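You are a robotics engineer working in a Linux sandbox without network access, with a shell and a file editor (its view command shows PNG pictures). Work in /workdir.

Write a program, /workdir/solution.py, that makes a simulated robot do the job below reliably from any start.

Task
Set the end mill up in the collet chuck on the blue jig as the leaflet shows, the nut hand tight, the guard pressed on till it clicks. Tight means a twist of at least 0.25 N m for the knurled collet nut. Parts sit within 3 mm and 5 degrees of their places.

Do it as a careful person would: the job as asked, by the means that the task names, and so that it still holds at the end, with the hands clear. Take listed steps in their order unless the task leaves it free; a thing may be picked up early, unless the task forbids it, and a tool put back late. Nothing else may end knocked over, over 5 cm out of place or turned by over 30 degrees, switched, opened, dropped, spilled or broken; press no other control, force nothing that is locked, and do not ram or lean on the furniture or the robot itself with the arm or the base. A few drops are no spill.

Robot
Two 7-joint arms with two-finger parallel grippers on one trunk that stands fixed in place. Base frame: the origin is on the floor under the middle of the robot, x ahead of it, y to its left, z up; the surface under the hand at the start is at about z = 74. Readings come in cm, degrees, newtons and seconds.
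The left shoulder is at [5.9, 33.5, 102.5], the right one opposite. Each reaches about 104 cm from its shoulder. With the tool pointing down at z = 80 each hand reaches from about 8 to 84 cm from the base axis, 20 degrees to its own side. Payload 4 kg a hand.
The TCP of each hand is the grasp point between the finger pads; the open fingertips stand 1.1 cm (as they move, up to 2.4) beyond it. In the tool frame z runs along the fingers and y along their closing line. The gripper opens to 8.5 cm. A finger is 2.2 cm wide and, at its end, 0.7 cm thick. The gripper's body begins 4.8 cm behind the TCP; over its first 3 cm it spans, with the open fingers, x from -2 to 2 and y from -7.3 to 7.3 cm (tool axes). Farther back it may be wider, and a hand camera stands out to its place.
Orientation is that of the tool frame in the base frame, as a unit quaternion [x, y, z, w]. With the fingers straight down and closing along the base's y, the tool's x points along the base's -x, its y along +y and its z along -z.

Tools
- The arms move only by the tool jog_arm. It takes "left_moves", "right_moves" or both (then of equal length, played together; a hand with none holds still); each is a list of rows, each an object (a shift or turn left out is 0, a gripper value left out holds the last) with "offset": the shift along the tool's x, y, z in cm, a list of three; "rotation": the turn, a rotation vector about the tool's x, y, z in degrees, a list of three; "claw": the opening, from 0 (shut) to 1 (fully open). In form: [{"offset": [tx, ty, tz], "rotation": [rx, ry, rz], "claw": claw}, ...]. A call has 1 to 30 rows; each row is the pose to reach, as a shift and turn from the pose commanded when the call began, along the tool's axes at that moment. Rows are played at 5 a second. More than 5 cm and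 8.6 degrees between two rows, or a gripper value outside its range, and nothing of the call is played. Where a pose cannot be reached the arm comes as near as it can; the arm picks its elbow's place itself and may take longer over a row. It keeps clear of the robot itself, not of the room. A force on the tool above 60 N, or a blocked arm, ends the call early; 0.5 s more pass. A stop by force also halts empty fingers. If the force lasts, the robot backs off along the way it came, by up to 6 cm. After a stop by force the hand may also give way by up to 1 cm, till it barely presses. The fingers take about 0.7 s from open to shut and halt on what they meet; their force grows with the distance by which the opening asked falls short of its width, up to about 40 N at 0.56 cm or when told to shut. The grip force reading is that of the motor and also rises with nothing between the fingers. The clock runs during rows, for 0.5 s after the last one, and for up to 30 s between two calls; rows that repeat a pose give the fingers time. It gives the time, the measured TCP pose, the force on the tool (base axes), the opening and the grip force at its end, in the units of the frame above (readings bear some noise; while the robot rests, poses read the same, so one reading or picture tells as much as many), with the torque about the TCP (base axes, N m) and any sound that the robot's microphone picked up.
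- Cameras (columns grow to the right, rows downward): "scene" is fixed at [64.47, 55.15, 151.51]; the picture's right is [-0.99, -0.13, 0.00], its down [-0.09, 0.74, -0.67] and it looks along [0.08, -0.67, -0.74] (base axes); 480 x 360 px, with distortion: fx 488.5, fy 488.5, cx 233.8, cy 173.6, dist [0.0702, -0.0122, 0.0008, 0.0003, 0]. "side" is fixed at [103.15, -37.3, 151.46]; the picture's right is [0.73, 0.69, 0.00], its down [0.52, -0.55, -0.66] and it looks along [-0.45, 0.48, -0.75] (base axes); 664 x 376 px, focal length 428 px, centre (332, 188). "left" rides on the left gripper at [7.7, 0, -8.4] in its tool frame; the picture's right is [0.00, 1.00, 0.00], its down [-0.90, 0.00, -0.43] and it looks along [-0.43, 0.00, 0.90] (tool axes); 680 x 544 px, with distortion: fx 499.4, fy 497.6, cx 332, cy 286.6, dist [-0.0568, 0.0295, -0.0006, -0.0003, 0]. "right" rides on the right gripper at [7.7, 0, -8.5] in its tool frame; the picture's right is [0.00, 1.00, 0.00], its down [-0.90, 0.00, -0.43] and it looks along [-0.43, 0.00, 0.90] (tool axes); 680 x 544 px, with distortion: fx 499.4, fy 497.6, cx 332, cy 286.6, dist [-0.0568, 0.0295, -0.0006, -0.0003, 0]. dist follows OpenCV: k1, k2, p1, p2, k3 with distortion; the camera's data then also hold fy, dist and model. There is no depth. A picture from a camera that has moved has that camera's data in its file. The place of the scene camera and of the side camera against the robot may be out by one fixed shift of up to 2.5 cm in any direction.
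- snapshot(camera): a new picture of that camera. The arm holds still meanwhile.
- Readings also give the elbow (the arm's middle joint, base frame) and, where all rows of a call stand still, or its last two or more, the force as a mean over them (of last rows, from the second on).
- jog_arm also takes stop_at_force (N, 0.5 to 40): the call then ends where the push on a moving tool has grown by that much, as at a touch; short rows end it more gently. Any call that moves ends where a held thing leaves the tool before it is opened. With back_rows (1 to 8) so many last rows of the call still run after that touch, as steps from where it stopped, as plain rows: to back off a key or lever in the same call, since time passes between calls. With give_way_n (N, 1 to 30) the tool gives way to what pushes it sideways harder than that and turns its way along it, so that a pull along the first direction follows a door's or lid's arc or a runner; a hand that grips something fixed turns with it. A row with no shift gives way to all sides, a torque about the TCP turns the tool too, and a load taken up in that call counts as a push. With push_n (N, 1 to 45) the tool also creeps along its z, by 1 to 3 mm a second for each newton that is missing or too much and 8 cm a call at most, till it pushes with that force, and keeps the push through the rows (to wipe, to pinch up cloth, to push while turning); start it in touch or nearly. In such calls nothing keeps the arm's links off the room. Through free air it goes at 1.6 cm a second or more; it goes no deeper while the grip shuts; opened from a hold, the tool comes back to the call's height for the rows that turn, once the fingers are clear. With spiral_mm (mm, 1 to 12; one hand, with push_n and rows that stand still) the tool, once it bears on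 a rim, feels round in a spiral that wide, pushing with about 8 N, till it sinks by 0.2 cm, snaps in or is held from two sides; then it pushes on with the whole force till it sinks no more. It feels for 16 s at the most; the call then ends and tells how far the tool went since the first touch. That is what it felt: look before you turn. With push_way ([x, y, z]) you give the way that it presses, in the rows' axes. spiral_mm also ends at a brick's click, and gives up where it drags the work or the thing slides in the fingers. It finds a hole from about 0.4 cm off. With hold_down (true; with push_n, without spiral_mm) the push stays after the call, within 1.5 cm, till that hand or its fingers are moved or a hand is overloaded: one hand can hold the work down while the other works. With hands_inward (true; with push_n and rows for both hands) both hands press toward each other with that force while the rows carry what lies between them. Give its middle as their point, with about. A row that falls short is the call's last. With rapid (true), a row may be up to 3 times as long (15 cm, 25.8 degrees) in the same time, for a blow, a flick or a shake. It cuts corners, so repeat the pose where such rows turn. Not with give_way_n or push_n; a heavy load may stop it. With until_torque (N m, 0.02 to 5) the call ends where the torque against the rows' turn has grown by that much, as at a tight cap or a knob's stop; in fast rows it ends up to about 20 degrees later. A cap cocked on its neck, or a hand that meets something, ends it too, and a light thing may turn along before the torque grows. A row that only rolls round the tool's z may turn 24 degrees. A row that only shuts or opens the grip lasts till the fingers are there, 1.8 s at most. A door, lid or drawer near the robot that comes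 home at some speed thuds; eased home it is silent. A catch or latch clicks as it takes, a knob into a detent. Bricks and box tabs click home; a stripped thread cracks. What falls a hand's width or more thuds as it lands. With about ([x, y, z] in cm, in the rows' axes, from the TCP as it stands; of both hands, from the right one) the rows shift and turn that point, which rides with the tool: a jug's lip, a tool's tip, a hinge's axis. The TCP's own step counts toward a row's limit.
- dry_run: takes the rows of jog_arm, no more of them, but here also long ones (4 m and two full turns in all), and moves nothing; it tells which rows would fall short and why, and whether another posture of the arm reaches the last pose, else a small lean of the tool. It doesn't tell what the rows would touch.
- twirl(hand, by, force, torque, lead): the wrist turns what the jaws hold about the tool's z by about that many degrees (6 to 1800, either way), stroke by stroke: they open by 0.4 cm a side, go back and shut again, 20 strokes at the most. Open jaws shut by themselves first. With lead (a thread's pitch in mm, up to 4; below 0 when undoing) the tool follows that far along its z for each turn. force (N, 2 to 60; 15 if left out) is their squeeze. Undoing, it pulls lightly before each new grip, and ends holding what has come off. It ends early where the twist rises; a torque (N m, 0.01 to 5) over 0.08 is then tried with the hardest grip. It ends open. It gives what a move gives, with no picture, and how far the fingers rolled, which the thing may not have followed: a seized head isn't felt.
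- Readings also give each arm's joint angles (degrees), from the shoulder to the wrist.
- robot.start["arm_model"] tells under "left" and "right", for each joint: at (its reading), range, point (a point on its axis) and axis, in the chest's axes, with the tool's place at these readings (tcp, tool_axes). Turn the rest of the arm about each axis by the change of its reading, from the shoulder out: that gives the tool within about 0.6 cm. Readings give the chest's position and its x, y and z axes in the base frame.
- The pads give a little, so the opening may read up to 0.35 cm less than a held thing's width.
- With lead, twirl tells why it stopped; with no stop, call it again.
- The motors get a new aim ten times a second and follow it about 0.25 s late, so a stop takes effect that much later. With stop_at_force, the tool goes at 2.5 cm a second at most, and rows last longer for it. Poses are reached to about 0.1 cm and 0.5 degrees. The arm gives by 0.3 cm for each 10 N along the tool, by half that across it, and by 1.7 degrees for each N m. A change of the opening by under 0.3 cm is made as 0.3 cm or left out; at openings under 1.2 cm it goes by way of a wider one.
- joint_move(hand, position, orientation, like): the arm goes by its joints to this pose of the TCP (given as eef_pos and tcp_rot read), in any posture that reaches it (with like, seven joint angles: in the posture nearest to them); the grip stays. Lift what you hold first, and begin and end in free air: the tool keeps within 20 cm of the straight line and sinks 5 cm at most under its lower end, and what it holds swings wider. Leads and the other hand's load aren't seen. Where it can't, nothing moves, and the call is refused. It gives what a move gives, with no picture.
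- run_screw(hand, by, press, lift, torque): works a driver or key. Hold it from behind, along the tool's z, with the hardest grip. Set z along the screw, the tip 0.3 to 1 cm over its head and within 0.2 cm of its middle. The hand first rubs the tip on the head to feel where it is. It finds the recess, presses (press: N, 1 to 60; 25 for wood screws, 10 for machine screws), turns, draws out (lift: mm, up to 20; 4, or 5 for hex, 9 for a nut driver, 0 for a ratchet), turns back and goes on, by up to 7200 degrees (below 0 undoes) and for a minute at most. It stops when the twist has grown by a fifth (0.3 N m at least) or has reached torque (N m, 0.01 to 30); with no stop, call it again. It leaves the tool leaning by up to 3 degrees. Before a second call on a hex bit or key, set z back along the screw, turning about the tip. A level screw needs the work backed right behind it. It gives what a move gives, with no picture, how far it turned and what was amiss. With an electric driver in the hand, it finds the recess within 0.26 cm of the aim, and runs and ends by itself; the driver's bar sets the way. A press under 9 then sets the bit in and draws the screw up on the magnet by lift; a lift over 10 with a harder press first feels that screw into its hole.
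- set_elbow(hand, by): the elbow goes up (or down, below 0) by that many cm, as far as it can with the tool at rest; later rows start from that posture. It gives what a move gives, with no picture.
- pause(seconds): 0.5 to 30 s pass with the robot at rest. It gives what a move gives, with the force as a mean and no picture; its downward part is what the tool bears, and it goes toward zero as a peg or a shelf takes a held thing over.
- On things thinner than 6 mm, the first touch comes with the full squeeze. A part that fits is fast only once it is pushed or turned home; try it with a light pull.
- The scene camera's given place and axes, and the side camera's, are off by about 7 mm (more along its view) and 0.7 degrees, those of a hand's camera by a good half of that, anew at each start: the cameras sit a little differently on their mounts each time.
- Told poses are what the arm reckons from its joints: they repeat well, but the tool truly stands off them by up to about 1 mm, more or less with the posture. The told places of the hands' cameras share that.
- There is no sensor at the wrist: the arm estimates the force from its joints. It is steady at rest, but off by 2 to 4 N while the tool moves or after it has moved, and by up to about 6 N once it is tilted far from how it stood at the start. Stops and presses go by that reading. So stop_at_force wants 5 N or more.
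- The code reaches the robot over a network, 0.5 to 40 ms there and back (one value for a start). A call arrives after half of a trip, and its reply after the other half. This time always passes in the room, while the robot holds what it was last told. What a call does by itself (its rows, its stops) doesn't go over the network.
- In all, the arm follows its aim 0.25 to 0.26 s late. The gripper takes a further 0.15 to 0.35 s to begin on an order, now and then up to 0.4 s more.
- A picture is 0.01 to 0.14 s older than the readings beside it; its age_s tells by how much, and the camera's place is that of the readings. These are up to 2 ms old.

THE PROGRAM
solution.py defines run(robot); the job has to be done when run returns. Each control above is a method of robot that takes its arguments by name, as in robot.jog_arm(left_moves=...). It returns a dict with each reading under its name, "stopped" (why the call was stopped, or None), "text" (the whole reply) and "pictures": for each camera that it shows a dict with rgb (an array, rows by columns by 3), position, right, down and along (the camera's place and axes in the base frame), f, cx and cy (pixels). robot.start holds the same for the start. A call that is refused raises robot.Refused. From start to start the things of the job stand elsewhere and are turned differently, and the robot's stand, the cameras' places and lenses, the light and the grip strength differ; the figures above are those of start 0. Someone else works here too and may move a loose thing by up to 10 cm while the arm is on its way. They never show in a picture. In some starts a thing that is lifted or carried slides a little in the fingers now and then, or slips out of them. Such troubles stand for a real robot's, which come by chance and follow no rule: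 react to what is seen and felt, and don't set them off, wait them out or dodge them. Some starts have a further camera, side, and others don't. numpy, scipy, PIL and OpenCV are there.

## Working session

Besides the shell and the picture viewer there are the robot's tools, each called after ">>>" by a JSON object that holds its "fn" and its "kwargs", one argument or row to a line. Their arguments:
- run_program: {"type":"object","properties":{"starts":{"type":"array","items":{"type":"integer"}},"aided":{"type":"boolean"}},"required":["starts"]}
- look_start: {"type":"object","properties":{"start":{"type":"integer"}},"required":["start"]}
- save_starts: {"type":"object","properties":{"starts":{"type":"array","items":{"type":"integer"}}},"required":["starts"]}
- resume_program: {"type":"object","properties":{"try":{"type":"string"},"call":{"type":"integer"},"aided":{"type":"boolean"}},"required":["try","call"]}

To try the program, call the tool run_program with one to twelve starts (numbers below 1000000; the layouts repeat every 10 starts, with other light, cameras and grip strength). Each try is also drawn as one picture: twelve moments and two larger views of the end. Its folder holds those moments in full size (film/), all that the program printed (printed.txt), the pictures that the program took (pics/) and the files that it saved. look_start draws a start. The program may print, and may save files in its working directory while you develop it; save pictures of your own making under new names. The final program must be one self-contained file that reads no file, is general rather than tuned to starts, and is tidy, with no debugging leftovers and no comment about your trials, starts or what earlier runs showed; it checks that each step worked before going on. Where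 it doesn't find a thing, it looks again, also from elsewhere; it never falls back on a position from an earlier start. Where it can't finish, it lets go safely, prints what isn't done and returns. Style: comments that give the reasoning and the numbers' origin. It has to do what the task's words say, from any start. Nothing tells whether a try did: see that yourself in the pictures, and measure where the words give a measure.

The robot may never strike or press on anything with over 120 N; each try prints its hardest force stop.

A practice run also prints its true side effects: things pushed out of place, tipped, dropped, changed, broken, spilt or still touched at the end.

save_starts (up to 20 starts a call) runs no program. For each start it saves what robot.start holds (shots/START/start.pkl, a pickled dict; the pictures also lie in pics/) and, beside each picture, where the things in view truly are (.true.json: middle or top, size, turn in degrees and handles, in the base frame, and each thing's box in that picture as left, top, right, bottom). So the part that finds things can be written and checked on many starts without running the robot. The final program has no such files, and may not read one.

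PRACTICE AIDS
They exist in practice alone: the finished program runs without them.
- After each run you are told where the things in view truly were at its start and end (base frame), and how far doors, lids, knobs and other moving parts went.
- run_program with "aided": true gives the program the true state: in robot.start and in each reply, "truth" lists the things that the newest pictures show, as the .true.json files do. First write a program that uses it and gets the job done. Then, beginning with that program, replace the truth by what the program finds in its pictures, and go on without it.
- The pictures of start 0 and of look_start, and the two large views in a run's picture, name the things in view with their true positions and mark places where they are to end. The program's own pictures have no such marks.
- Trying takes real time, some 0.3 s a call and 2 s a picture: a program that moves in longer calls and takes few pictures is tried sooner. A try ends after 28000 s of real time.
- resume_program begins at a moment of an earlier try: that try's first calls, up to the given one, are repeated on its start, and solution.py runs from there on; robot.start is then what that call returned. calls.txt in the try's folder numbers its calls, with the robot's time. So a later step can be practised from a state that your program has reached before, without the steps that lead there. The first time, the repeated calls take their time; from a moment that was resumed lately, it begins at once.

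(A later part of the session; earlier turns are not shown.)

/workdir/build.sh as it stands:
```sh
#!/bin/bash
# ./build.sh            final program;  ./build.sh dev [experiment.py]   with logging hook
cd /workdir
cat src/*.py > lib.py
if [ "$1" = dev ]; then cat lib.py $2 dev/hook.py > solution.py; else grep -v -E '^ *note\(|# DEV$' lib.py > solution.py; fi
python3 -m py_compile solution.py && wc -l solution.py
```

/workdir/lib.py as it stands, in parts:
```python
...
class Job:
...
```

View /tmp/a.png

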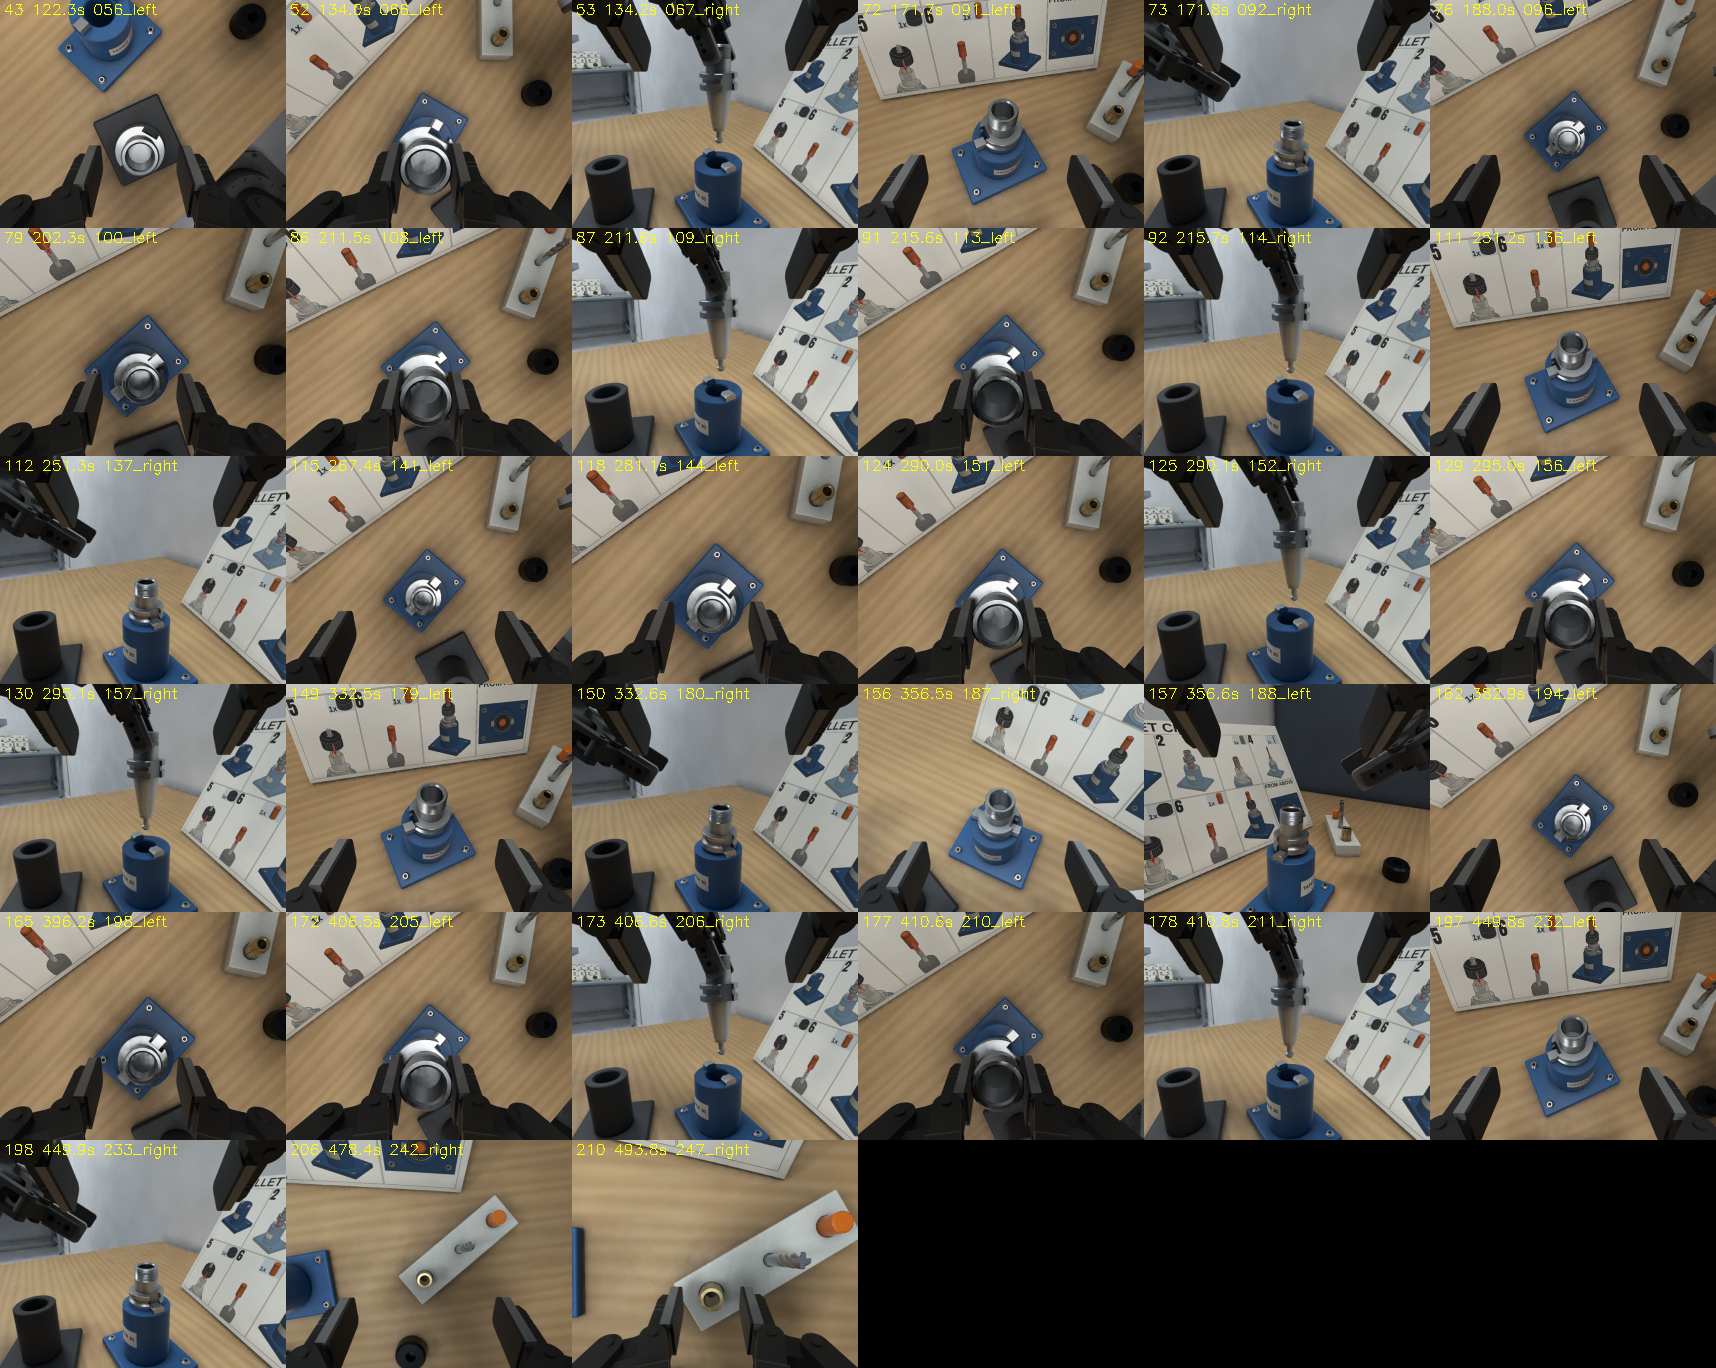

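```bash
cd /workdir && cat > dev/x_holder.py <<'E'
# only the holder
_steps=Job.steps_left
Job.steps_left=lambda self: (s for s in _steps(self) if 'jig' in s[0] or 'holder' in s[0])
E
./build.sh dev dev/x_holder.py; grep -h "holder lowered\|holder inspected" runs/035_*/notes.txt runs/032_*/notes.txt | cut -c1-200 | head -70
```

```text
1745 solution.py
[55 284s] holder lowered @[73.04  1.96 87.96] yaw -90.1 axis [-0.2  0.1] to go [-0.02  0.    0.2 ] [-0.1 -0.5 -0.8]   T [73.0, 1.9, 81.9] -90.0 0 [75.7, 88.0]
[62 304s] holder inspected 0.69 @[73.07  1.92 87.94] yaw -89.4 axis [-0.2 -0.1] [ 0.01 -0.04  0.08]   T [73.0, 2.0, 81.8] -90.0 0 [75.7, 88.0]
[65 270s] holder lowered @[73.01  1.91 88.15] yaw -90.2 axis [-0.1  0. ] to go [ 0.02 -0.    0.19] [-0.4 -1.4 -1.8]   T [73.0, 2.0, 81.9] -89.0 0 [75.7, 88.0]
[72 291s] holder inspected 0.69 @[73.    1.91 88.13] yaw -89.3 axis [-0.4  0. ] [ 0.01 -0.01  0.07]   T [73.0, 2.0, 81.8] -89.0 0 [75.7, 88.0]
[57 263s] holder lowered @[73.    2.05 88.06] yaw -89.8 axis [-0.5  0.1] to go [-0.04 -0.04  0.27] [-0.7  0.8  1.5]   T [73.0, 1.9, 81.9] -90.0 0 [75.7, 88.0]
[64 280s] holder inspected 0.63 @[73.04  2.05 87.97] yaw -89.2 axis [-0.3 -0. ] [ 0.01 -0.03  0.08]   T [73.0, 1.9, 81.8] -89.0 0 [75.7, 88.0]
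[54 294s] holder lowered @[72.91  2.03 88.06] yaw -89.7 axis [-0.1  0.2] to go [-0.    0.02  0.29] [ 4.5 -2.6 -0.6]   T [73.0, 2.0, 81.9] -90.0 0 [75.7, 88.0]
[61 318s] holder inspected 0.66 @[72.9   2.   87.99] yaw 90.7 axis [-0.2  0.1] [-0.01 -0.    0.12]   T [73.0, 2.0, 81.8] -90.0 0 [75.7, 88.0]
[53 270s] holder lowered @[73.02  1.95 87.99] yaw -90.3 axis [0.2 0.1] to go [ 0.04 -0.04  0.22] [-0.1 -1.2 -3.5]   T [73.0, 2.0, 81.9] -91.0 0 [75.7, 88.0]
[60 291s] holder inspected 0.68 @[72.99  2.   87.97] yaw 89.6 axis [-0.3 -0.2] [0.01 0.01 0.1 ]   T [73.0, 2.0, 81.8] -91.0 0 [75.7, 88.0]
[57 254s] holder lowered @[73.07  1.9  87.96] yaw -90.0 axis [0.3 0.1] to go [ 0.03 -0.06  0.19] [-0.3 -0.9 -1.9]   T [73.0, 2.0, 81.9] -90.0 0 [75.7, 88.0]
[64 279s] holder inspected 0.66 @[72.99  1.94 87.96] yaw 91.6 axis [-0.  0.] [-0.05 -0.03  0.09]   T [73.0, 2.0, 81.8] -90.0 0 [75.7, 88.0]
[54 263s] holder lowered @[73.05  1.91 88.17] yaw -89.7 axis [ 0.2 -0.1] to go [ 0.05 -0.07  0.27] [-2.  -1.8  0.7]   T [73.0, 2.0, 81.9] -91.0 0 [75.7, 88.0]
[61 288s] holder inspected 0.75 @[72.99  1.97 88.1 ] yaw 89.0 axis [-0.1  0.2] [-0.01 -0.01  0.1 ]   T [73.0, 2.0, 81.8] -91.0 0 [75.7, 88.0]
[53 289s] holder lowered @[73.03  1.94 88.07] yaw -89.9 axis [0.1 0. ] to go [ 0.   -0.03  0.23] [-0.1  1.6  1.9]   T [73.0, 1.9, 81.9] -89.0 1 [75.7, 88.1]
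[60 309s] holder inspected 0.68 @[73.03  1.97 88.04] yaw 91.0 axis [-0.3  0.1] [-0.   -0.    0.09]   T [73.0, 2.0, 81.8] -90.0 0 [75.7, 88.0]
[54 274s] holder lowered @[72.99  1.98 88.03] yaw -89.9 axis [-0.2  0.5] to go [-0.03  0.01  0.22] [ 0.3 -0.9 -0.1]   T [73.0, 1.9, 81.9] -89.0 0 [75.7, 88.0]
[61 295s] holder inspected 0.69 @[73.03  1.96 87.99] yaw 90.6 axis [-0.1  0.1] [ 0.01 -0.01  0.08]   T [73.0, 1.9, 81.8] -89.0 0 [75.7, 88.0]
[55 263s] holder lowered @[73.05  1.95 88.08] yaw -90.1 axis [-0.2  0.1] to go [-0.   -0.03  0.26] [-0.5  2.1 -2. ]   T [73.0, 2.0, 81.9] -89.0 0 [75.7, 88.0]
[62 285s] holder inspected 0.70 @[73.05  1.98 88.02] yaw 91.8 axis [-0.3  0.3] [-0.  -0.   0.1]   T [73.0, 1.9, 81.8] -89.0 0 [75.7, 88.0]
[55 257s] holder lowered @[73.01  2.04 88.02] yaw -90.0 axis [-0.3  0.1] to go [-0.   -0.04  0.29] [-2.6  0.4  0.8]   T [73.0, 2.0, 81.9] -89.0 1 [75.7, 88.0]
[62 280s] holder inspected 0.73 @[73.03  2.06 87.94] yaw 90.9 axis [-0.1 -0.1] [ 0.02 -0.02  0.1 ]   T [73.0, 2.0, 81.8] -89.0 0 [75.7, 88.0]
[77 418s] holder lowered @[73.    1.86 88.08] yaw -89.7 axis [ 0.2 -0.3] to go [ 0.   -0.07  0.25] [-0.5  0.3 -1.8]   T [73.0, 2.0, 81.9] -90.0 1 [75.7, 88.1]
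[84 439s] holder inspected 0.66 @[73.02  1.93 88.01] yaw -89.6 axis [-0.2  0.1] [0.02 0.   0.08]   T [73.0, 2.0, 81.8] -90.0 0 [75.7, 88.0]
[57 234s] holder lowered @[73.06  1.95 88.07] yaw -90.1 axis [ 0.  -0.1] to go [-0.   -0.05  0.25] [-1.7 -0.3  0.9]   T [73.0, 2.0, 81.9] -90.0 1 [75.7, 88.1]
[64 248s] holder inspected 0.65 @[73.05  1.99 88.02] yaw 90.0 axis [-0.5 -0. ] [-0.01 -0.01  0.09]   T [73.0, 2.0, 81.8] -90.0 0 [75.7, 88.0]
[51 258s] holder lowered @[72.94  1.89 88.05] yaw -90.2 axis [0.2 0.1] to go [-0.03 -0.05  0.21] [-2.2  1.1 -0.2]   T [73.0, 1.9, 81.9] -90.0 0 [75.7, 88.0]
[58 273s] holder inspected 0.69 @[72.97  1.92 88.03] yaw -89.8 axis [-0.1  0.1] [-0.   -0.01  0.08]   T [73.0, 1.9, 81.8] -90.0 0 [75.7, 88.0]
[52 238s] holder lowered @[72.98  1.98 88.15] yaw -89.8 axis [-0.1  0.2] to go [-0.06 -0.04  0.26] [-0.6  0.  -0.7]   T [73.0, 1.9, 81.9] -89.0 0 [75.7, 88.0]
[59 254s] holder inspected 0.68 @[72.98  2.01 88.1 ] yaw -89.1 axis [-0.2  0.2] [-0.05 -0.01  0.1 ]   T [73.0, 1.9, 81.8] -90.0 0 [75.7, 88.0]
[54 217s] holder lowered @[73.02  2.03 88.15] yaw -90.3 axis [-0.   0.3] to go [0.04 0.   0.35] [-0.6  1.   0.3]   T [73.0, 1.9, 81.9] -90.0 1 [75.7, 88.1]
[61 232s] holder inspected 0.66 @[73.02  2.02 88.  ] yaw -90.5 axis [-0.2 -0.1] [ 0.05 -0.02  0.11]   T [73.0, 2.0, 81.8] -90.0 0 [75.7, 88.0]
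[52 217s] holder lowered @[73.    1.94 88.14] yaw -90.2 axis [-0.1  0.1] to go [-0.04 -0.03  0.29] [1.2 0.8 1.4]   T [73.0, 1.9, 81.9] -89.0 0 [75.7, 88.0]
[59 230s] holder inspected 0.62 @[73.02  1.93 88.07] yaw 91.8 axis [-0.4  0.1] [-0.02 -0.03  0.13]   T [73.0, 1.9, 81.8] -89.0 0 [75.7, 88.0]
[57 237s] holder lowered @[73.01  1.94 88.09] yaw -89.9 axis [-0.3  0.4] to go [-0.02  0.01  0.23] [-2.6  1.6 -0.2]   T [73.0, 1.9, 81.9] -89.0 0 [75.7, 88.0]
[64 253s] holder inspected 0.73 @[73.04  1.91 88.04] yaw 91.5 axis [-0.1  0.2] [ 0.02 -0.02  0.09]   T [73.0, 1.9, 81.8] -89.0 0 [75.7, 88.0]
[62 238s] holder lowered @[72.98  2.01 88.08] yaw -90.1 axis [0.  0.1] to go [-0.05  0.01  0.24] [ 0.4 -2.2  1.9]   T [73.0, 2.0, 81.9] -90.0 0 [75.7, 88.0]
[69 253s] holder inspected 0.67 @[73.02  2.02 88.02] yaw -89.1 axis [-0.1  0.1] [-0.01  0.02  0.08]   T [73.0, 2.0, 81.8] -90.0 0 [75.7, 88.0]
[58 222s] holder lowered @[72.94  1.96 88.09] yaw -90.0 axis [ 0.1 -0.2] to go [-0.02 -0.03  0.26] [-4.  -0.1 -1.6]   T [73.0, 2.0, 81.9] -89.0 0 [75.7, 88.0]
[65 234s] holder inspected 0.64 @[72.99  1.99 88.02] yaw 91.2 axis [-0.3  0. ] [0.02 0.   0.1 ]   T [73.0, 2.0, 81.8] -89.0 0 [75.7, 88.0]
[52 234s] holder lowered @[73.03  1.91 88.07] yaw -90.3 axis [-0.2  0.1] to go [ 0.03 -0.04  0.21] [-0.2  1.3 -0.8]   T [73.0, 1.9, 81.9] -90.0 1 [75.7, 88.0]
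[59 249s] holder inspected 0.70 @[73.01  1.94 88.06] yaw 91.0 axis [-0.   0.1] [ 0.02 -0.    0.1 ]   T [73.0, 2.0, 81.8] -90.0 0 [75.7, 88.0]
[62 267s] holder lowered @[73.06  1.89 88.12] yaw -90.5 axis [-0.2  0.4] to go [ 0.02 -0.05  0.33] [-3.  -0.1  1.5]   T [73.0, 1.9, 81.9] -89.0 0 [75.7, 88.0]
[69 282s] holder inspected 0.67 @[73.06  1.91 87.99] yaw 91.0 axis [-0.2 -0. ] [ 0.01 -0.03  0.1 ]   T [73.0, 2.0, 81.8] -89.0 0 [75.7, 88.0]
[56 226s] holder lowered @[73.03  1.91 88.51] yaw -90.3 axis [-0.2 -0.3] to go [-0.04 -0.05  0.68] [-0.2 -0.8 -0.7]   T [73.0, 2.1, 82.3] -91.0 1 [76.1, 88.5]
[58 228s] holder lowered @[73.06  1.92 88.43] yaw -87.7 axis [-0.1 -0.1] to go [-0.01 -0.04  0.6 ] [ 0.   0.2 -3.6]   T [73.1, 2.0, 82.2] -90.0 1 [76.0, 88.4]
[60 231s] holder lowered @[73.07  1.94 88.77] yaw -92.6 axis [-0.2  0.2] to go [-0.   -0.02  0.93] [ 0.9 -1.3 -1.2]   T [73.0, 2.1, 82.5] -95.0 1 [76.3, 88.7]
[62 234s] holder lowered @[73.11  2.01 88.4 ] yaw -85.4 axis [0.1 0.4] to go [0.04 0.05 0.56] [-0.4 -0.5 -3.7]   T [73.0, 2.0, 82.2] -88.0 1 [76.0, 88.4]
[64 238s] holder lowered @[73.14  1.83 88.83] yaw -94.8 axis [-1.   0.2] to go [ 0.06 -0.13  1.  ] [ 0.6 -0.9 -0.9]   T [73.1, 2.0, 82.6] -98.0 1 [76.4, 88.8]
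[71 256s] holder inspected 0.61 @[73.17  1.5  88.74] yaw -94.0 axis [ 0.3 -2.4] [ 0.1  -0.46  0.8 ]   T [73.1, 1.9, 82.5] -95.0 4 [76.2, 88.8]
[93 355s] holder lowered @[73.03  1.93 88.1 ] yaw -90.3 axis [-0.1 -0. ] to go [-0.04 -0.03  0.27] [-1.4 -1.  -0.3]   T [73.0, 2.0, 81.9] -89.0 0 [75.7, 88.0]
[100 372s] holder inspected 0.64 @[72.95  1.93 88.05] yaw 92.9 axis [-0.6 -0.1] [-0.12 -0.03  0.12]   T [73.0, 2.0, 81.8] -89.0 0 [75.7, 88.0]
[63 264s] holder lowered @[72.92  1.84 88.86] yaw -70.4 axis [0.  0.1] to go [-0.02 -0.07  1.02] [-0.8 -1.8 -1. ]   T [73.0, 2.0, 82.7] -70.0 0 [76.5, 88.8]
[65 267s] holder lowered @[72.98  1.91 88.85] yaw -67.8 axis [-0.3  0.1] to go [ 0.04 -0.01  1.01] [ 0.5 -1.2 -1.2]   T [73.1, 2.0, 82.7] -67.0 0 [76.5, 88.8]
[67 270s] holder lowered @[72.97  1.89 88.86] yaw -72.5 axis [0.1 0.1] to go [ 0.04 -0.02  1.02] [ 0.7 -0.6 -1.7]   T [73.0, 2.0, 82.7] -72.0 1 [76.5, 88.8]
[69 272s] holder lowered @[72.92  1.97 88.87] yaw -65.4 axis [-0.2 -0.1] to go [-0.02  0.05  1.03] [ 0.3 -1.4 -0.6]   T [73.0, 2.1, 82.7] -65.0 0 [76.5, 88.8]
[71 275s] holder lowered @[73.01  1.88 88.86] yaw -74.9 axis [-0.1 -0. ] to go [ 0.07 -0.03  1.02] [ 0.  -1.4 -0.6]   T [73.1, 2.0, 82.7] -75.0 0 [76.5, 88.8]
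[78 292s] holder inspected 0.70 @[73.03  1.91 88.83] yaw 105.7 axis [-0.4 -0.1] [ 0.1  -0.01  0.89]   T [73.1, 2.0, 82.7] -75.0 0 [76.5, 88.8]
[105 384s] holder lowered @[72.99  1.9  88.1 ] yaw 89.9 axis [-0.4 -0.1] to go [ 0.05 -0.01  0.26] [-0.8  0.3 -2. ]   T [73.0, 1.9, 81.9] -89.0 0 [75.7, 88.0]
[112 398s] holder inspected 0.69 @[72.96  1.88 88.02] yaw -89.0 axis [-0.2  0. ] [ 0.02 -0.04  0.08]   T [73.0, 2.0, 81.8] -89.0 0 [75.7, 88.0]
```

>>> {"fn": "run_program", "kwargs": {
  "starts": [165],
  "aided": true
}}

```text
start 165: the program ran to its end; ended at 573 s after 269 calls; force stops 0; side effects: none; picture: runs/041_start165/film.png
truly, at the start (base frame, cm): taper holder middle [60.3, 9.2, 81.8], turned -76.0 degrees; collet middle [71.1, -17.0, 77.3], turned -60.0 degrees; long end mill middle [74.1, -22.2, 78.8], turned -60.0 degrees; knurled collet nut middle [60.9, -13.2, 75.3], turned -106.0 degrees; tip guard middle [77.1, -27.4, 77.2], turned -60.0 degrees; holder stand middle [60.3, 9.2, 78.4], turned -111.0 degrees; collet block middle [74.1, -22.2, 75.3], turned -60.0 degrees
truly, at the end (base frame, cm): taper holder middle [73.0, 2.0, 81.8], turned -89.0 degrees; collet middle [71.1, -17.0, 77.3], turned -60.0 degrees; long end mill middle [74.1, -22.2, 78.8], turned -60.0 degrees; knurled collet nut middle [60.9, -13.2, 75.3], turned -106.0 degrees; tip guard middle [77.1, -27.4, 77.2], turned -60.0 degrees; holder stand middle [60.2, 9.4, 78.4], turned -111.0 degrees; collet block middle [74.1, -22.2, 75.3], turned -60.0 degrees
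[73] To put the holder in place: the holder does not sit right.
[111] To put the holder in place: the holder does not sit right.
[149] To put the holder in place: the holder does not sit right.
[188] To put the holder in place: the holder does not sit right.
[226] To put the holder in place: the holder does not sit right.
[269] Done.
```

```bash
cd /workdir && grep -v "surveyed" runs/041_start165/notes.txt | cut -c1-210 | head -110
```

```text
[36 51s] calibrated [0.83 0.82 0.86 0.84 0.83 0.79 0.86 0.78] @[73.17  2.14 73.58] yaw 179.9 axis [ 0. -0.] [-0.01  0.15 -0.59  0.43  0.02 -0.12] [-0.02  0.01 -1.03  0.77  0.18  0.27]
[36 59s] plan 5.15 left 30.00 @[59.76  9.01 87.81] yaw 30.0 axis [ 0.37  0.21 -0.91] then @[72.88  2.63 87.59] yaw -60.1 axis [ 0.21 -0.37 -0.91]
[39 67s] stand measured 0.89 @[60.48  9.2  74.06] yaw 68.5 axis [ 0. -0.]   T [60.3, 9.2, 78.4] -111.0 0 [74.0, 82.8]
[39 68s] holder measured 0.87 @[60.39  9.18 88.02] yaw -76.4 axis [-0.3 -0.1]   T [60.3, 9.2, 81.8] -76.0 0 [75.7, 88.0]
[39 75s] plan 4.35 left -45.79 @[60.    9.6  88.04] yaw -46.5 axis [ 0.3  -0.3  -0.91] then @[72.88  2.63 87.59] yaw -60.1 axis [ 0.21 -0.37 -0.91]
[43 82s] stand measured 0.89 @[60.32  9.21 74.  ] yaw 68.5 axis [-0.  0.]   T [60.3, 9.2, 78.4] -111.0 0 [74.0, 82.8]
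[43 83s] holder measured 0.88 @[60.25  9.24 87.96] yaw -76.4 axis [-0.2  0.1]   T [60.3, 9.2, 81.8] -76.0 0 [75.7, 88.0]
[46 86s] holder gap 3.00   T [60.3, 9.3, 81.8] -76.0 0 [75.7, 88.0]
[53 94s] holder held 0.62 @[73.18  2.11 97.64] yaw -90.5 axis [-0.1  0.5] [73.2   2.   85.34] expected [73.21  2.05 85.35]   T [73.1, 2.1, 91.4] -90.0 0 [85.2, 97.6]
   >> 56 ['stopped in row 7 (left hand): the force on the tool changed by as much as was asked']
[56 100s] holder lowered @[73.1   2.03 88.08] yaw -90.1 axis [ 0.1 -0.2] to go [-0.06 -0.1   0.6 ] [-2.6  2.6 -1.9]   T [73.0, 2.0, 81.9] -90.0 0 [75.7, 88.0]
   >> 58 ['stopped in row 6 (left hand): the force on the tool changed by as much as was asked']
[58 101s] holder lowered @[73.16  2.19 88.66] yaw -88.0 axis [0.2 0.4] to go [-0.01  0.06  1.18] [-0.8  2.  -2.6]   T [73.1, 2.1, 82.5] -88.0 1 [76.2, 88.7]
   >> 60 ['stopped in row 6 (left hand): the force on the tool changed by as much as was asked']
[60 103s] holder lowered @[73.15  2.14 88.68] yaw -92.7 axis [-0.1 -0. ] to go [-0.02  0.    1.2 ] [-2.1  1.5 -3.3]   T [73.1, 2.1, 82.5] -92.0 0 [76.3, 88.7]
   >> 62 ['stopped in row 5 (left hand): the force on the tool changed by as much as was asked']
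[62 104s] holder lowered @[73.18  2.13 88.87] yaw -85.0 axis [-0.1  0.1] to go [ 0.02 -0.    1.39] [-1.9  2.6 -1.4]   T [73.1, 2.1, 82.6] -85.0 0 [76.5, 88.8]
   >> 64 ['stopped in row 6 (left hand): the force on the tool changed by as much as was asked']
[64 106s] holder lowered @[73.14  2.06 88.7 ] yaw -95.1 axis [0.3 0.3] to go [-0.03 -0.08  1.22] [-0.6  1.1 -1.8]   T [73.0, 2.1, 82.5] -94.0 1 [76.3, 88.7]
   >> 66 ['stopped in row 7 (left hand): the force on the tool changed by as much as was asked']
[66 107s] holder lowered @[73.13  2.16 88.5 ] yaw -90.3 axis [0.4 0.3] to go [-0.04  0.03  1.02] [-3.1 -0.2 -3.8]   T [73.0, 2.1, 82.3] -90.0 1 [76.1, 88.5]
[73 116s] holder inspected 0.66 @[72.98  1.79 87.88] yaw 89.3 axis [ 0.1 -0.3] [-0.19 -0.34  0.31]   T [73.0, 2.0, 81.8] -90.0 0 [75.7, 88.0]
[73 116s] 
** To put the holder in place: the holder does not sit right.
[73 121s] plan 4.59 left -50.43 @[72.61  2.24 87.9 ] yaw -50.8 axis [ 0.27 -0.32 -0.91] then @[72.8   2.57 87.59] yaw -50.1 axis [ 0.27 -0.32 -0.91]
[76 129s] holder measured 0.79 @[73.08  2.04 87.88] yaw 90.0 axis [ 0.1 -0.3]   T [73.0, 2.0, 81.8] -90.0 0 [75.7, 88.0]
[76 134s] plan 4.57 left -49.72 @[72.71  2.48 87.9 ] yaw -50.0 axis [ 0.27 -0.32 -0.91] then @[72.8   2.57 87.59] yaw -50.1 axis [ 0.27 -0.32 -0.91]
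[79 139s] holder measured 0.81 @[73.01  2.06 87.96] yaw 90.3 axis [ 0.1 -0.3]   T [73.0, 2.0, 81.8] -90.0 0 [75.7, 88.0]
[82 142s] holder gap 2.95   T [73.0, 2.0, 81.9] -90.0 0 [75.7, 88.0]
[86 148s] holder held 0.62 @[73.18  2.11 97.89] yaw 86.2 axis [-1.3  1.6] [73.46  1.77 85.59] expected [73.23  2.06 85.43]   T [73.3, 1.9, 91.7] -94.0 2 [85.5, 97.9]
[91 153s] holder held 0.57 @[73.16  2.15 97.8 ] yaw 89.4 axis [0.2 0.1] [73.13  2.13 85.5 ] expected [73.17  2.11 85.56]   T [73.1, 2.2, 91.5] -90.0 1 [85.4, 97.7]
   >> 94 ['stopped in row 7 (left hand): the force on the tool changed by as much as was asked']
[94 160s] holder lowered @[73.08  2.01 88.15] yaw 89.6 axis [0.  0.3] to go [-0.08 -0.12  0.67] [-2.4  1.9 -1. ]   T [73.0, 2.0, 81.9] -90.0 0 [75.7, 88.0]
   >> 96 ['stopped in row 5 (left hand): the force on the tool changed by as much as was asked']
[96 162s] holder lowered @[73.08  2.13 88.6 ] yaw 92.4 axis [ 0.3 -0.3] to go [-0.09 -0.01  1.12] [-4.8  1.3 -4.4]   T [73.0, 2.1, 82.3] -88.0 1 [76.1, 88.5]
   >> 98 ['stopped in row 5 (left hand): the force on the tool changed by as much as was asked']
[98 163s] holder lowered @[73.25  2.01 88.82] yaw 88.0 axis [-0.3  0.4] to go [ 0.08 -0.12  1.35] [-3.7 -0.3 -2.6]   T [73.1, 2.1, 82.5] -93.0 2 [76.3, 88.8]
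   >> 100 ['stopped in row 5 (left hand): the force on the tool changed by as much as was asked']
[100 165s] holder lowered @[73.19  2.15 88.83] yaw 94.8 axis [-0.   0.1] to go [0.03 0.01 1.35] [-2.6 -1.6 -3. ]   T [73.0, 2.1, 82.5] -86.0 1 [76.3, 88.7]
   >> 102 ['stopped in row 4 (left hand): the force on the tool changed by as much as was asked']
[102 167s] holder lowered @[73.21  2.11 88.93] yaw 84.8 axis [ 0.  -0.2] to go [ 0.04 -0.03  1.45] [-2.5 -1.3 -2.1]   T [73.1, 2.1, 82.6] -96.0 1 [76.4, 88.8]
   >> 104 ['stopped in row 5 (left hand): the force on the tool changed by as much as was asked']
[104 168s] holder lowered @[73.17  2.17 88.64] yaw 90.2 axis [0.3 0.2] to go [0.   0.03 1.16] [-2.9 -0.3 -1.1]   T [73.0, 2.1, 82.4] -91.0 1 [76.1, 88.6]
[111 176s] holder inspected 0.66 @[72.98  1.82 87.87] yaw 89.1 axis [ 0.  -0.4] [-0.19 -0.32  0.3 ]   T [73.0, 2.0, 81.8] -90.0 0 [75.7, 88.0]
[111 176s] 
** To put the holder in place: the holder does not sit right.
[111 182s] plan 4.59 left -50.40 @[72.62  2.26 87.89] yaw -51.0 axis [ 0.27 -0.32 -0.91] then @[72.8   2.57 87.59] yaw -50.1 axis [ 0.27 -0.32 -0.91]
[114 190s] holder measured 0.78 @[73.07  2.06 87.88] yaw 89.6 axis [ 0.  -0.4]   T [73.0, 2.0, 81.8] -90.0 0 [75.7, 88.0]
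[114 195s] plan 4.57 left -49.90 @[72.7  2.5 87.9] yaw -50.5 axis [ 0.27 -0.32 -0.91] then @[72.8   2.57 87.59] yaw -50.1 axis [ 0.27 -0.32 -0.91]
[117 200s] holder measured 0.79 @[73.05  2.06 87.96] yaw 89.8 axis [ 0.  -0.4]   T [73.0, 2.0, 81.8] -90.0 0 [75.7, 88.0]
[120 202s] holder gap 2.95   T [73.0, 2.0, 81.9] -91.0 0 [75.7, 88.0]
[124 208s] holder held 0.60 @[73.2   2.21 97.83] yaw 85.6 axis [-1.8  1.9] [73.59  1.8  85.54] expected [73.34  2.09 85.42]   T [73.4, 2.0, 91.6] -94.0 2 [85.3, 97.9]
[129 214s] holder held 0.57 @[73.1   1.93 97.44] yaw 89.3 axis [ 0.2 -0.1] [73.05  1.95 85.14] expected [73.09  1.86 85.2 ]   T [73.0, 1.9, 91.4] -90.0 0 [85.2, 97.5]
   >> 132 ['stopped in row 7 (left hand): the force on the tool changed by as much as was asked']
[132 221s] holder lowered @[73.09  2.08 87.99] yaw 90.0 axis [ 0.2 -0.2] to go [-0.07 -0.06  0.51] [-0.8  0.8  0.7]   T [73.0, 2.0, 81.9] -89.0 0 [75.7, 88.0]
   >> 134 ['stopped in row 6 (left hand): the force on the tool changed by as much as was asked']
[134 223s] holder lowered @[73.09  2.12 88.46] yaw 92.0 axis [0.2 0.1] to go [-0.07 -0.02  0.98] [-3.4  2.3 -2. ]   T [73.0, 2.0, 82.3] -88.0 1 [76.1, 88.5]
   >> 136 ['stopped in row 6 (left hand): the force on the tool changed by as much as was asked']
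[136 224s] holder lowered @[73.13  2.01 88.49] yaw 87.9 axis [-0.4  0. ] to go [-0.04 -0.12  1.01] [-1.3  2.  -1.2]   T [73.0, 2.0, 82.3] -92.0 2 [76.1, 88.6]
   >> 138 ['stopped in row 5 (left hand): the force on the tool changed by as much as was asked']
[138 226s] holder lowered @[73.17  2.21 88.62] yaw 94.4 axis [0.3 0.3] to go [0.   0.07 1.14] [-1.3  0.8 -2.5]   T [73.0, 2.1, 82.5] -85.0 1 [76.3, 88.7]
   >> 140 ['stopped in row 5 (left hand): the force on the tool changed by as much as was asked']
[140 228s] holder lowered @[73.17  2.05 88.64] yaw 85.3 axis [ 0.1 -0.4] to go [ 0.01 -0.09  1.16] [-2.   1.7 -2.7]   T [73.0, 2.1, 82.5] -95.0 1 [76.3, 88.7]
   >> 142 ['stopped in row 7 (left hand): the force on the tool changed by as much as was asked']
[142 229s] holder lowered @[73.18  2.13 88.47] yaw 89.7 axis [0.1 0.1] to go [ 0.01 -0.    0.99] [-0.8  0.9 -0.1]   T [73.0, 2.1, 82.3] -90.0 1 [76.1, 88.5]
[149 237s] holder inspected 0.47 @[73.31  1.65 88.11] yaw 100.5 axis [2.6 0.4] [ 0.14 -0.49  0.53]   T [73.0, 1.9, 82.3] -90.0 3 [76.0, 88.6]
[149 237s] 
** To put the holder in place: the holder does not sit right.
[149 244s] plan 4.55 left -44.09 @[72.87  2.01 88.14] yaw -38.7 axis [ 0.28 -0.28 -0.92] then @[72.8   2.57 87.59] yaw -50.1 axis [ 0.27 -0.32 -0.91]
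[152 252s] holder measured 0.60 @[73.32  1.81 88.11] yaw 99.9 axis [2.6 0.4]   T [73.0, 1.9, 82.3] -90.0 3 [76.0, 88.6]
[152 259s] plan 4.50 left -44.64 @[72.89  2.18 88.14] yaw -39.2 axis [ 0.28 -0.28 -0.92] then @[72.8   2.57 87.59] yaw -50.1 axis [ 0.27 -0.32 -0.91]
[155 264s] holder measured 0.62 @[73.19  1.65 88.34] yaw 100.0 axis [2.6 0.4]   T [73.0, 1.9, 82.3] -90.0 3 [76.0, 88.6]
[158 266s] holder gap 2.95   T [73.0, 2.0, 82.0] -89.0 1 [75.8, 88.2]
[163 272s] holder held 0.61 @[73.07  2.34 98.  ] yaw 84.5 axis [-1.4  1.7] [73.36  1.97 85.71] expected [73.22  2.13 85.49]   T [73.1, 2.1, 91.8] -96.0 2 [85.5, 98.0]
[168 277s] holder held 0.58 @[73.14  2.15 97.56] yaw 89.9 axis [0.2 0. ] [73.09  2.15 85.26] expected [73.15  2.09 85.36]   T [73.0, 2.1, 91.4] -90.0 1 [85.2, 97.6]
[171 284s] holder lowered @[73.07  2.1  88.03] yaw 90.0 axis [-0.2  0.2] to go [-0.1  -0.04  0.55] [-4.1  1.8  3.2]   T [73.0, 2.1, 81.9] -89.0 0 [75.7, 88.0]
[173 286s] holder lowered @[73.04  2.13 88.09] yaw 92.4 axis [0.1 0.2] to go [-0.12 -0.01  0.61] [-6.8  2.8 -1.7]   T [73.0, 2.1, 81.9] -88.0 1 [75.7, 88.1]
   >> 175 ['stopped in row 5 (left hand): the force on the tool changed by as much as was asked']
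[175 287s] holder lowered @[73.29  2.   88.66] yaw 87.8 axis [-0.4  0.2] to go [ 0.12 -0.13  1.18] [-2.   2.7 -3. ]   T [73.1, 2.1, 82.5] -91.0 2 [76.2, 88.7]
   >> 177 ['stopped in row 6 (left hand): the force on the tool changed by as much as was asked']
[177 289s] holder lowered @[73.11  2.1  88.75] yaw 94.9 axis [ 0.  -0.1] to go [-0.05 -0.03  1.27] [ 0.5  0.2 -1. ]   T [73.0, 2.1, 82.5] -84.0 1 [76.3, 88.7]
   >> 179 ['stopped in row 6 (left hand): the force on the tool changed by as much as was asked']
[179 291s] holder lowered @[73.12  2.07 88.67] yaw 85.0 axis [0.2 0. ] to go [-0.05 -0.07  1.19] [-1.6  1.3 -1.8]   T [73.0, 2.1, 82.5] -94.0 1 [76.3, 88.7]
   >> 181 ['stopped in row 6 (left hand): the force on the tool changed by as much as was asked']
[181 292s] holder lowered @[73.12  2.13 88.48] yaw 89.7 axis [-0.1 -0. ] to go [-0.05 -0.    1.  ] [-3.   0.1 -2.6]   T [73.0, 2.1, 82.3] -90.0 1 [76.1, 88.5]
[188 301s] holder inspected 0.66 @[72.99  1.8  87.88] yaw 89.6 axis [ 0.1 -0.4] [-0.18 -0.34  0.3 ]   T [73.0, 2.0, 81.8] -90.0 0 [75.7, 88.0]
[188 301s] 
** To put the holder in place: the holder does not sit right.
[188 307s] plan 4.54 left -49.96 @[72.62  2.24 87.89] yaw -50.5 axis [ 0.27 -0.32 -0.91] then @[72.8   2.57 87.59] yaw -50.1 axis [ 0.27 -0.32 -0.91]
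[191 314s] holder measured 0.76 @[73.07  2.04 87.88] yaw 90.3 axis [ 0.1 -0.4]   T [73.0, 2.0, 81.8] -90.0 0 [75.7, 88.0]
[191 321s] plan 4.53 left -49.24 @[72.7   2.48 87.9 ] yaw -49.8 axis [ 0.27 -0.32 -0.91] then @[72.8   2.57 87.59] yaw -50.1 axis [ 0.27 -0.32 -0.91]
[194 326s] holder measured 0.81 @[73.03  2.04 87.97] yaw 90.4 axis [ 0.1 -0.4]   T [73.0, 2.0, 81.8] -90.0 0 [75.7, 88.0]
[197 328s] holder gap 2.95   T [73.0, 2.0, 81.9] -90.0 0 [75.7, 88.0]
[201 334s] holder held 0.61 @[73.14  2.24 97.83] yaw 85.8 axis [-2.   2.1] [73.57  1.79 85.55] expected [73.26  2.17 85.37]   T [73.3, 2.0, 91.6] -94.0 3 [85.4, 97.9]
[206 339s] holder held 0.56 @[73.13  2.17 97.68] yaw 89.8 axis [0.  0.1] [73.12  2.15 85.38] expected [73.18  2.08 85.48]   T [73.0, 2.2, 91.4] -90.0 0 [85.2, 97.6]
   >> 209 ['stopped in row 7 (left hand): the force on the tool changed by as much as was asked']
[209 346s] holder lowered @[73.1   2.08 88.14] yaw 90.1 axis [0.1 0.1] to go [-0.06 -0.05  0.66] [-2.6  2.3 -1.5]   T [73.0, 2.0, 81.9] -90.0 0 [75.7, 88.0]
   >> 211 ['stopped in row 6 (left hand): the force on the tool changed by as much as was asked']
[211 348s] holder lowered @[73.1   2.12 88.58] yaw 91.9 axis [ 0.1 -0.2] to go [-0.06 -0.01  1.1 ] [-2.9  1.  -3.9]   T [73.0, 2.1, 82.3] -89.0 0 [76.1, 88.5]
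   >> 213 ['stopped in row 6 (left hand): the force on the tool changed by as much as was asked']
[213 349s] holder lowered @[73.21  2.08 88.71] yaw 87.7 axis [-0.1  0.5] to go [ 0.04 -0.06  1.23] [-2.1  0.  -1.7]   T [73.0, 2.1, 82.4] -93.0 2 [76.2, 88.7]
   >> 215 ['stopped in row 6 (left hand): the force on the tool changed by as much as was asked']
[215 353s] holder lowered @[73.15  2.22 88.71] yaw 94.6 axis [0.  0.4] to go [-0.02  0.08  1.23] [-0.3  1.1 -1.7]   T [73.0, 2.1, 82.4] -86.0 1 [76.2, 88.7]
   >> 217 ['stopped in row 4 (left hand): the force on the tool changed by as much as was asked']
[217 355s] holder lowered @[73.18  2.08 88.91] yaw 85.4 axis [-0.3 -0.5] to go [ 0.01 -0.06  1.43] [-1.4  1.6 -0.3]   T [73.1, 2.1, 82.6] -96.0 1 [76.5, 88.8]
   >> 219 ['stopped in row 6 (left hand): the force on the tool changed by as much as was asked']
[219 356s] holder lowered @[73.18  2.07 88.52] yaw 89.8 axis [0.2 0.4] to go [ 0.01 -0.06  1.04] [-1.1  0.1 -0.5]   T [73.0, 2.1, 82.3] -91.0 1 [76.1, 88.5]
[226 365s] holder inspected 0.57 @[73.14  1.83 88.3 ] yaw -89.0 axis [-0.3  1.2] [-0.02 -0.31  0.72]   T [73.0, 2.1, 82.3] -91.0 1 [76.1, 88.5]
[226 365s] 
** To put the holder in place: the holder does not sit right.
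```

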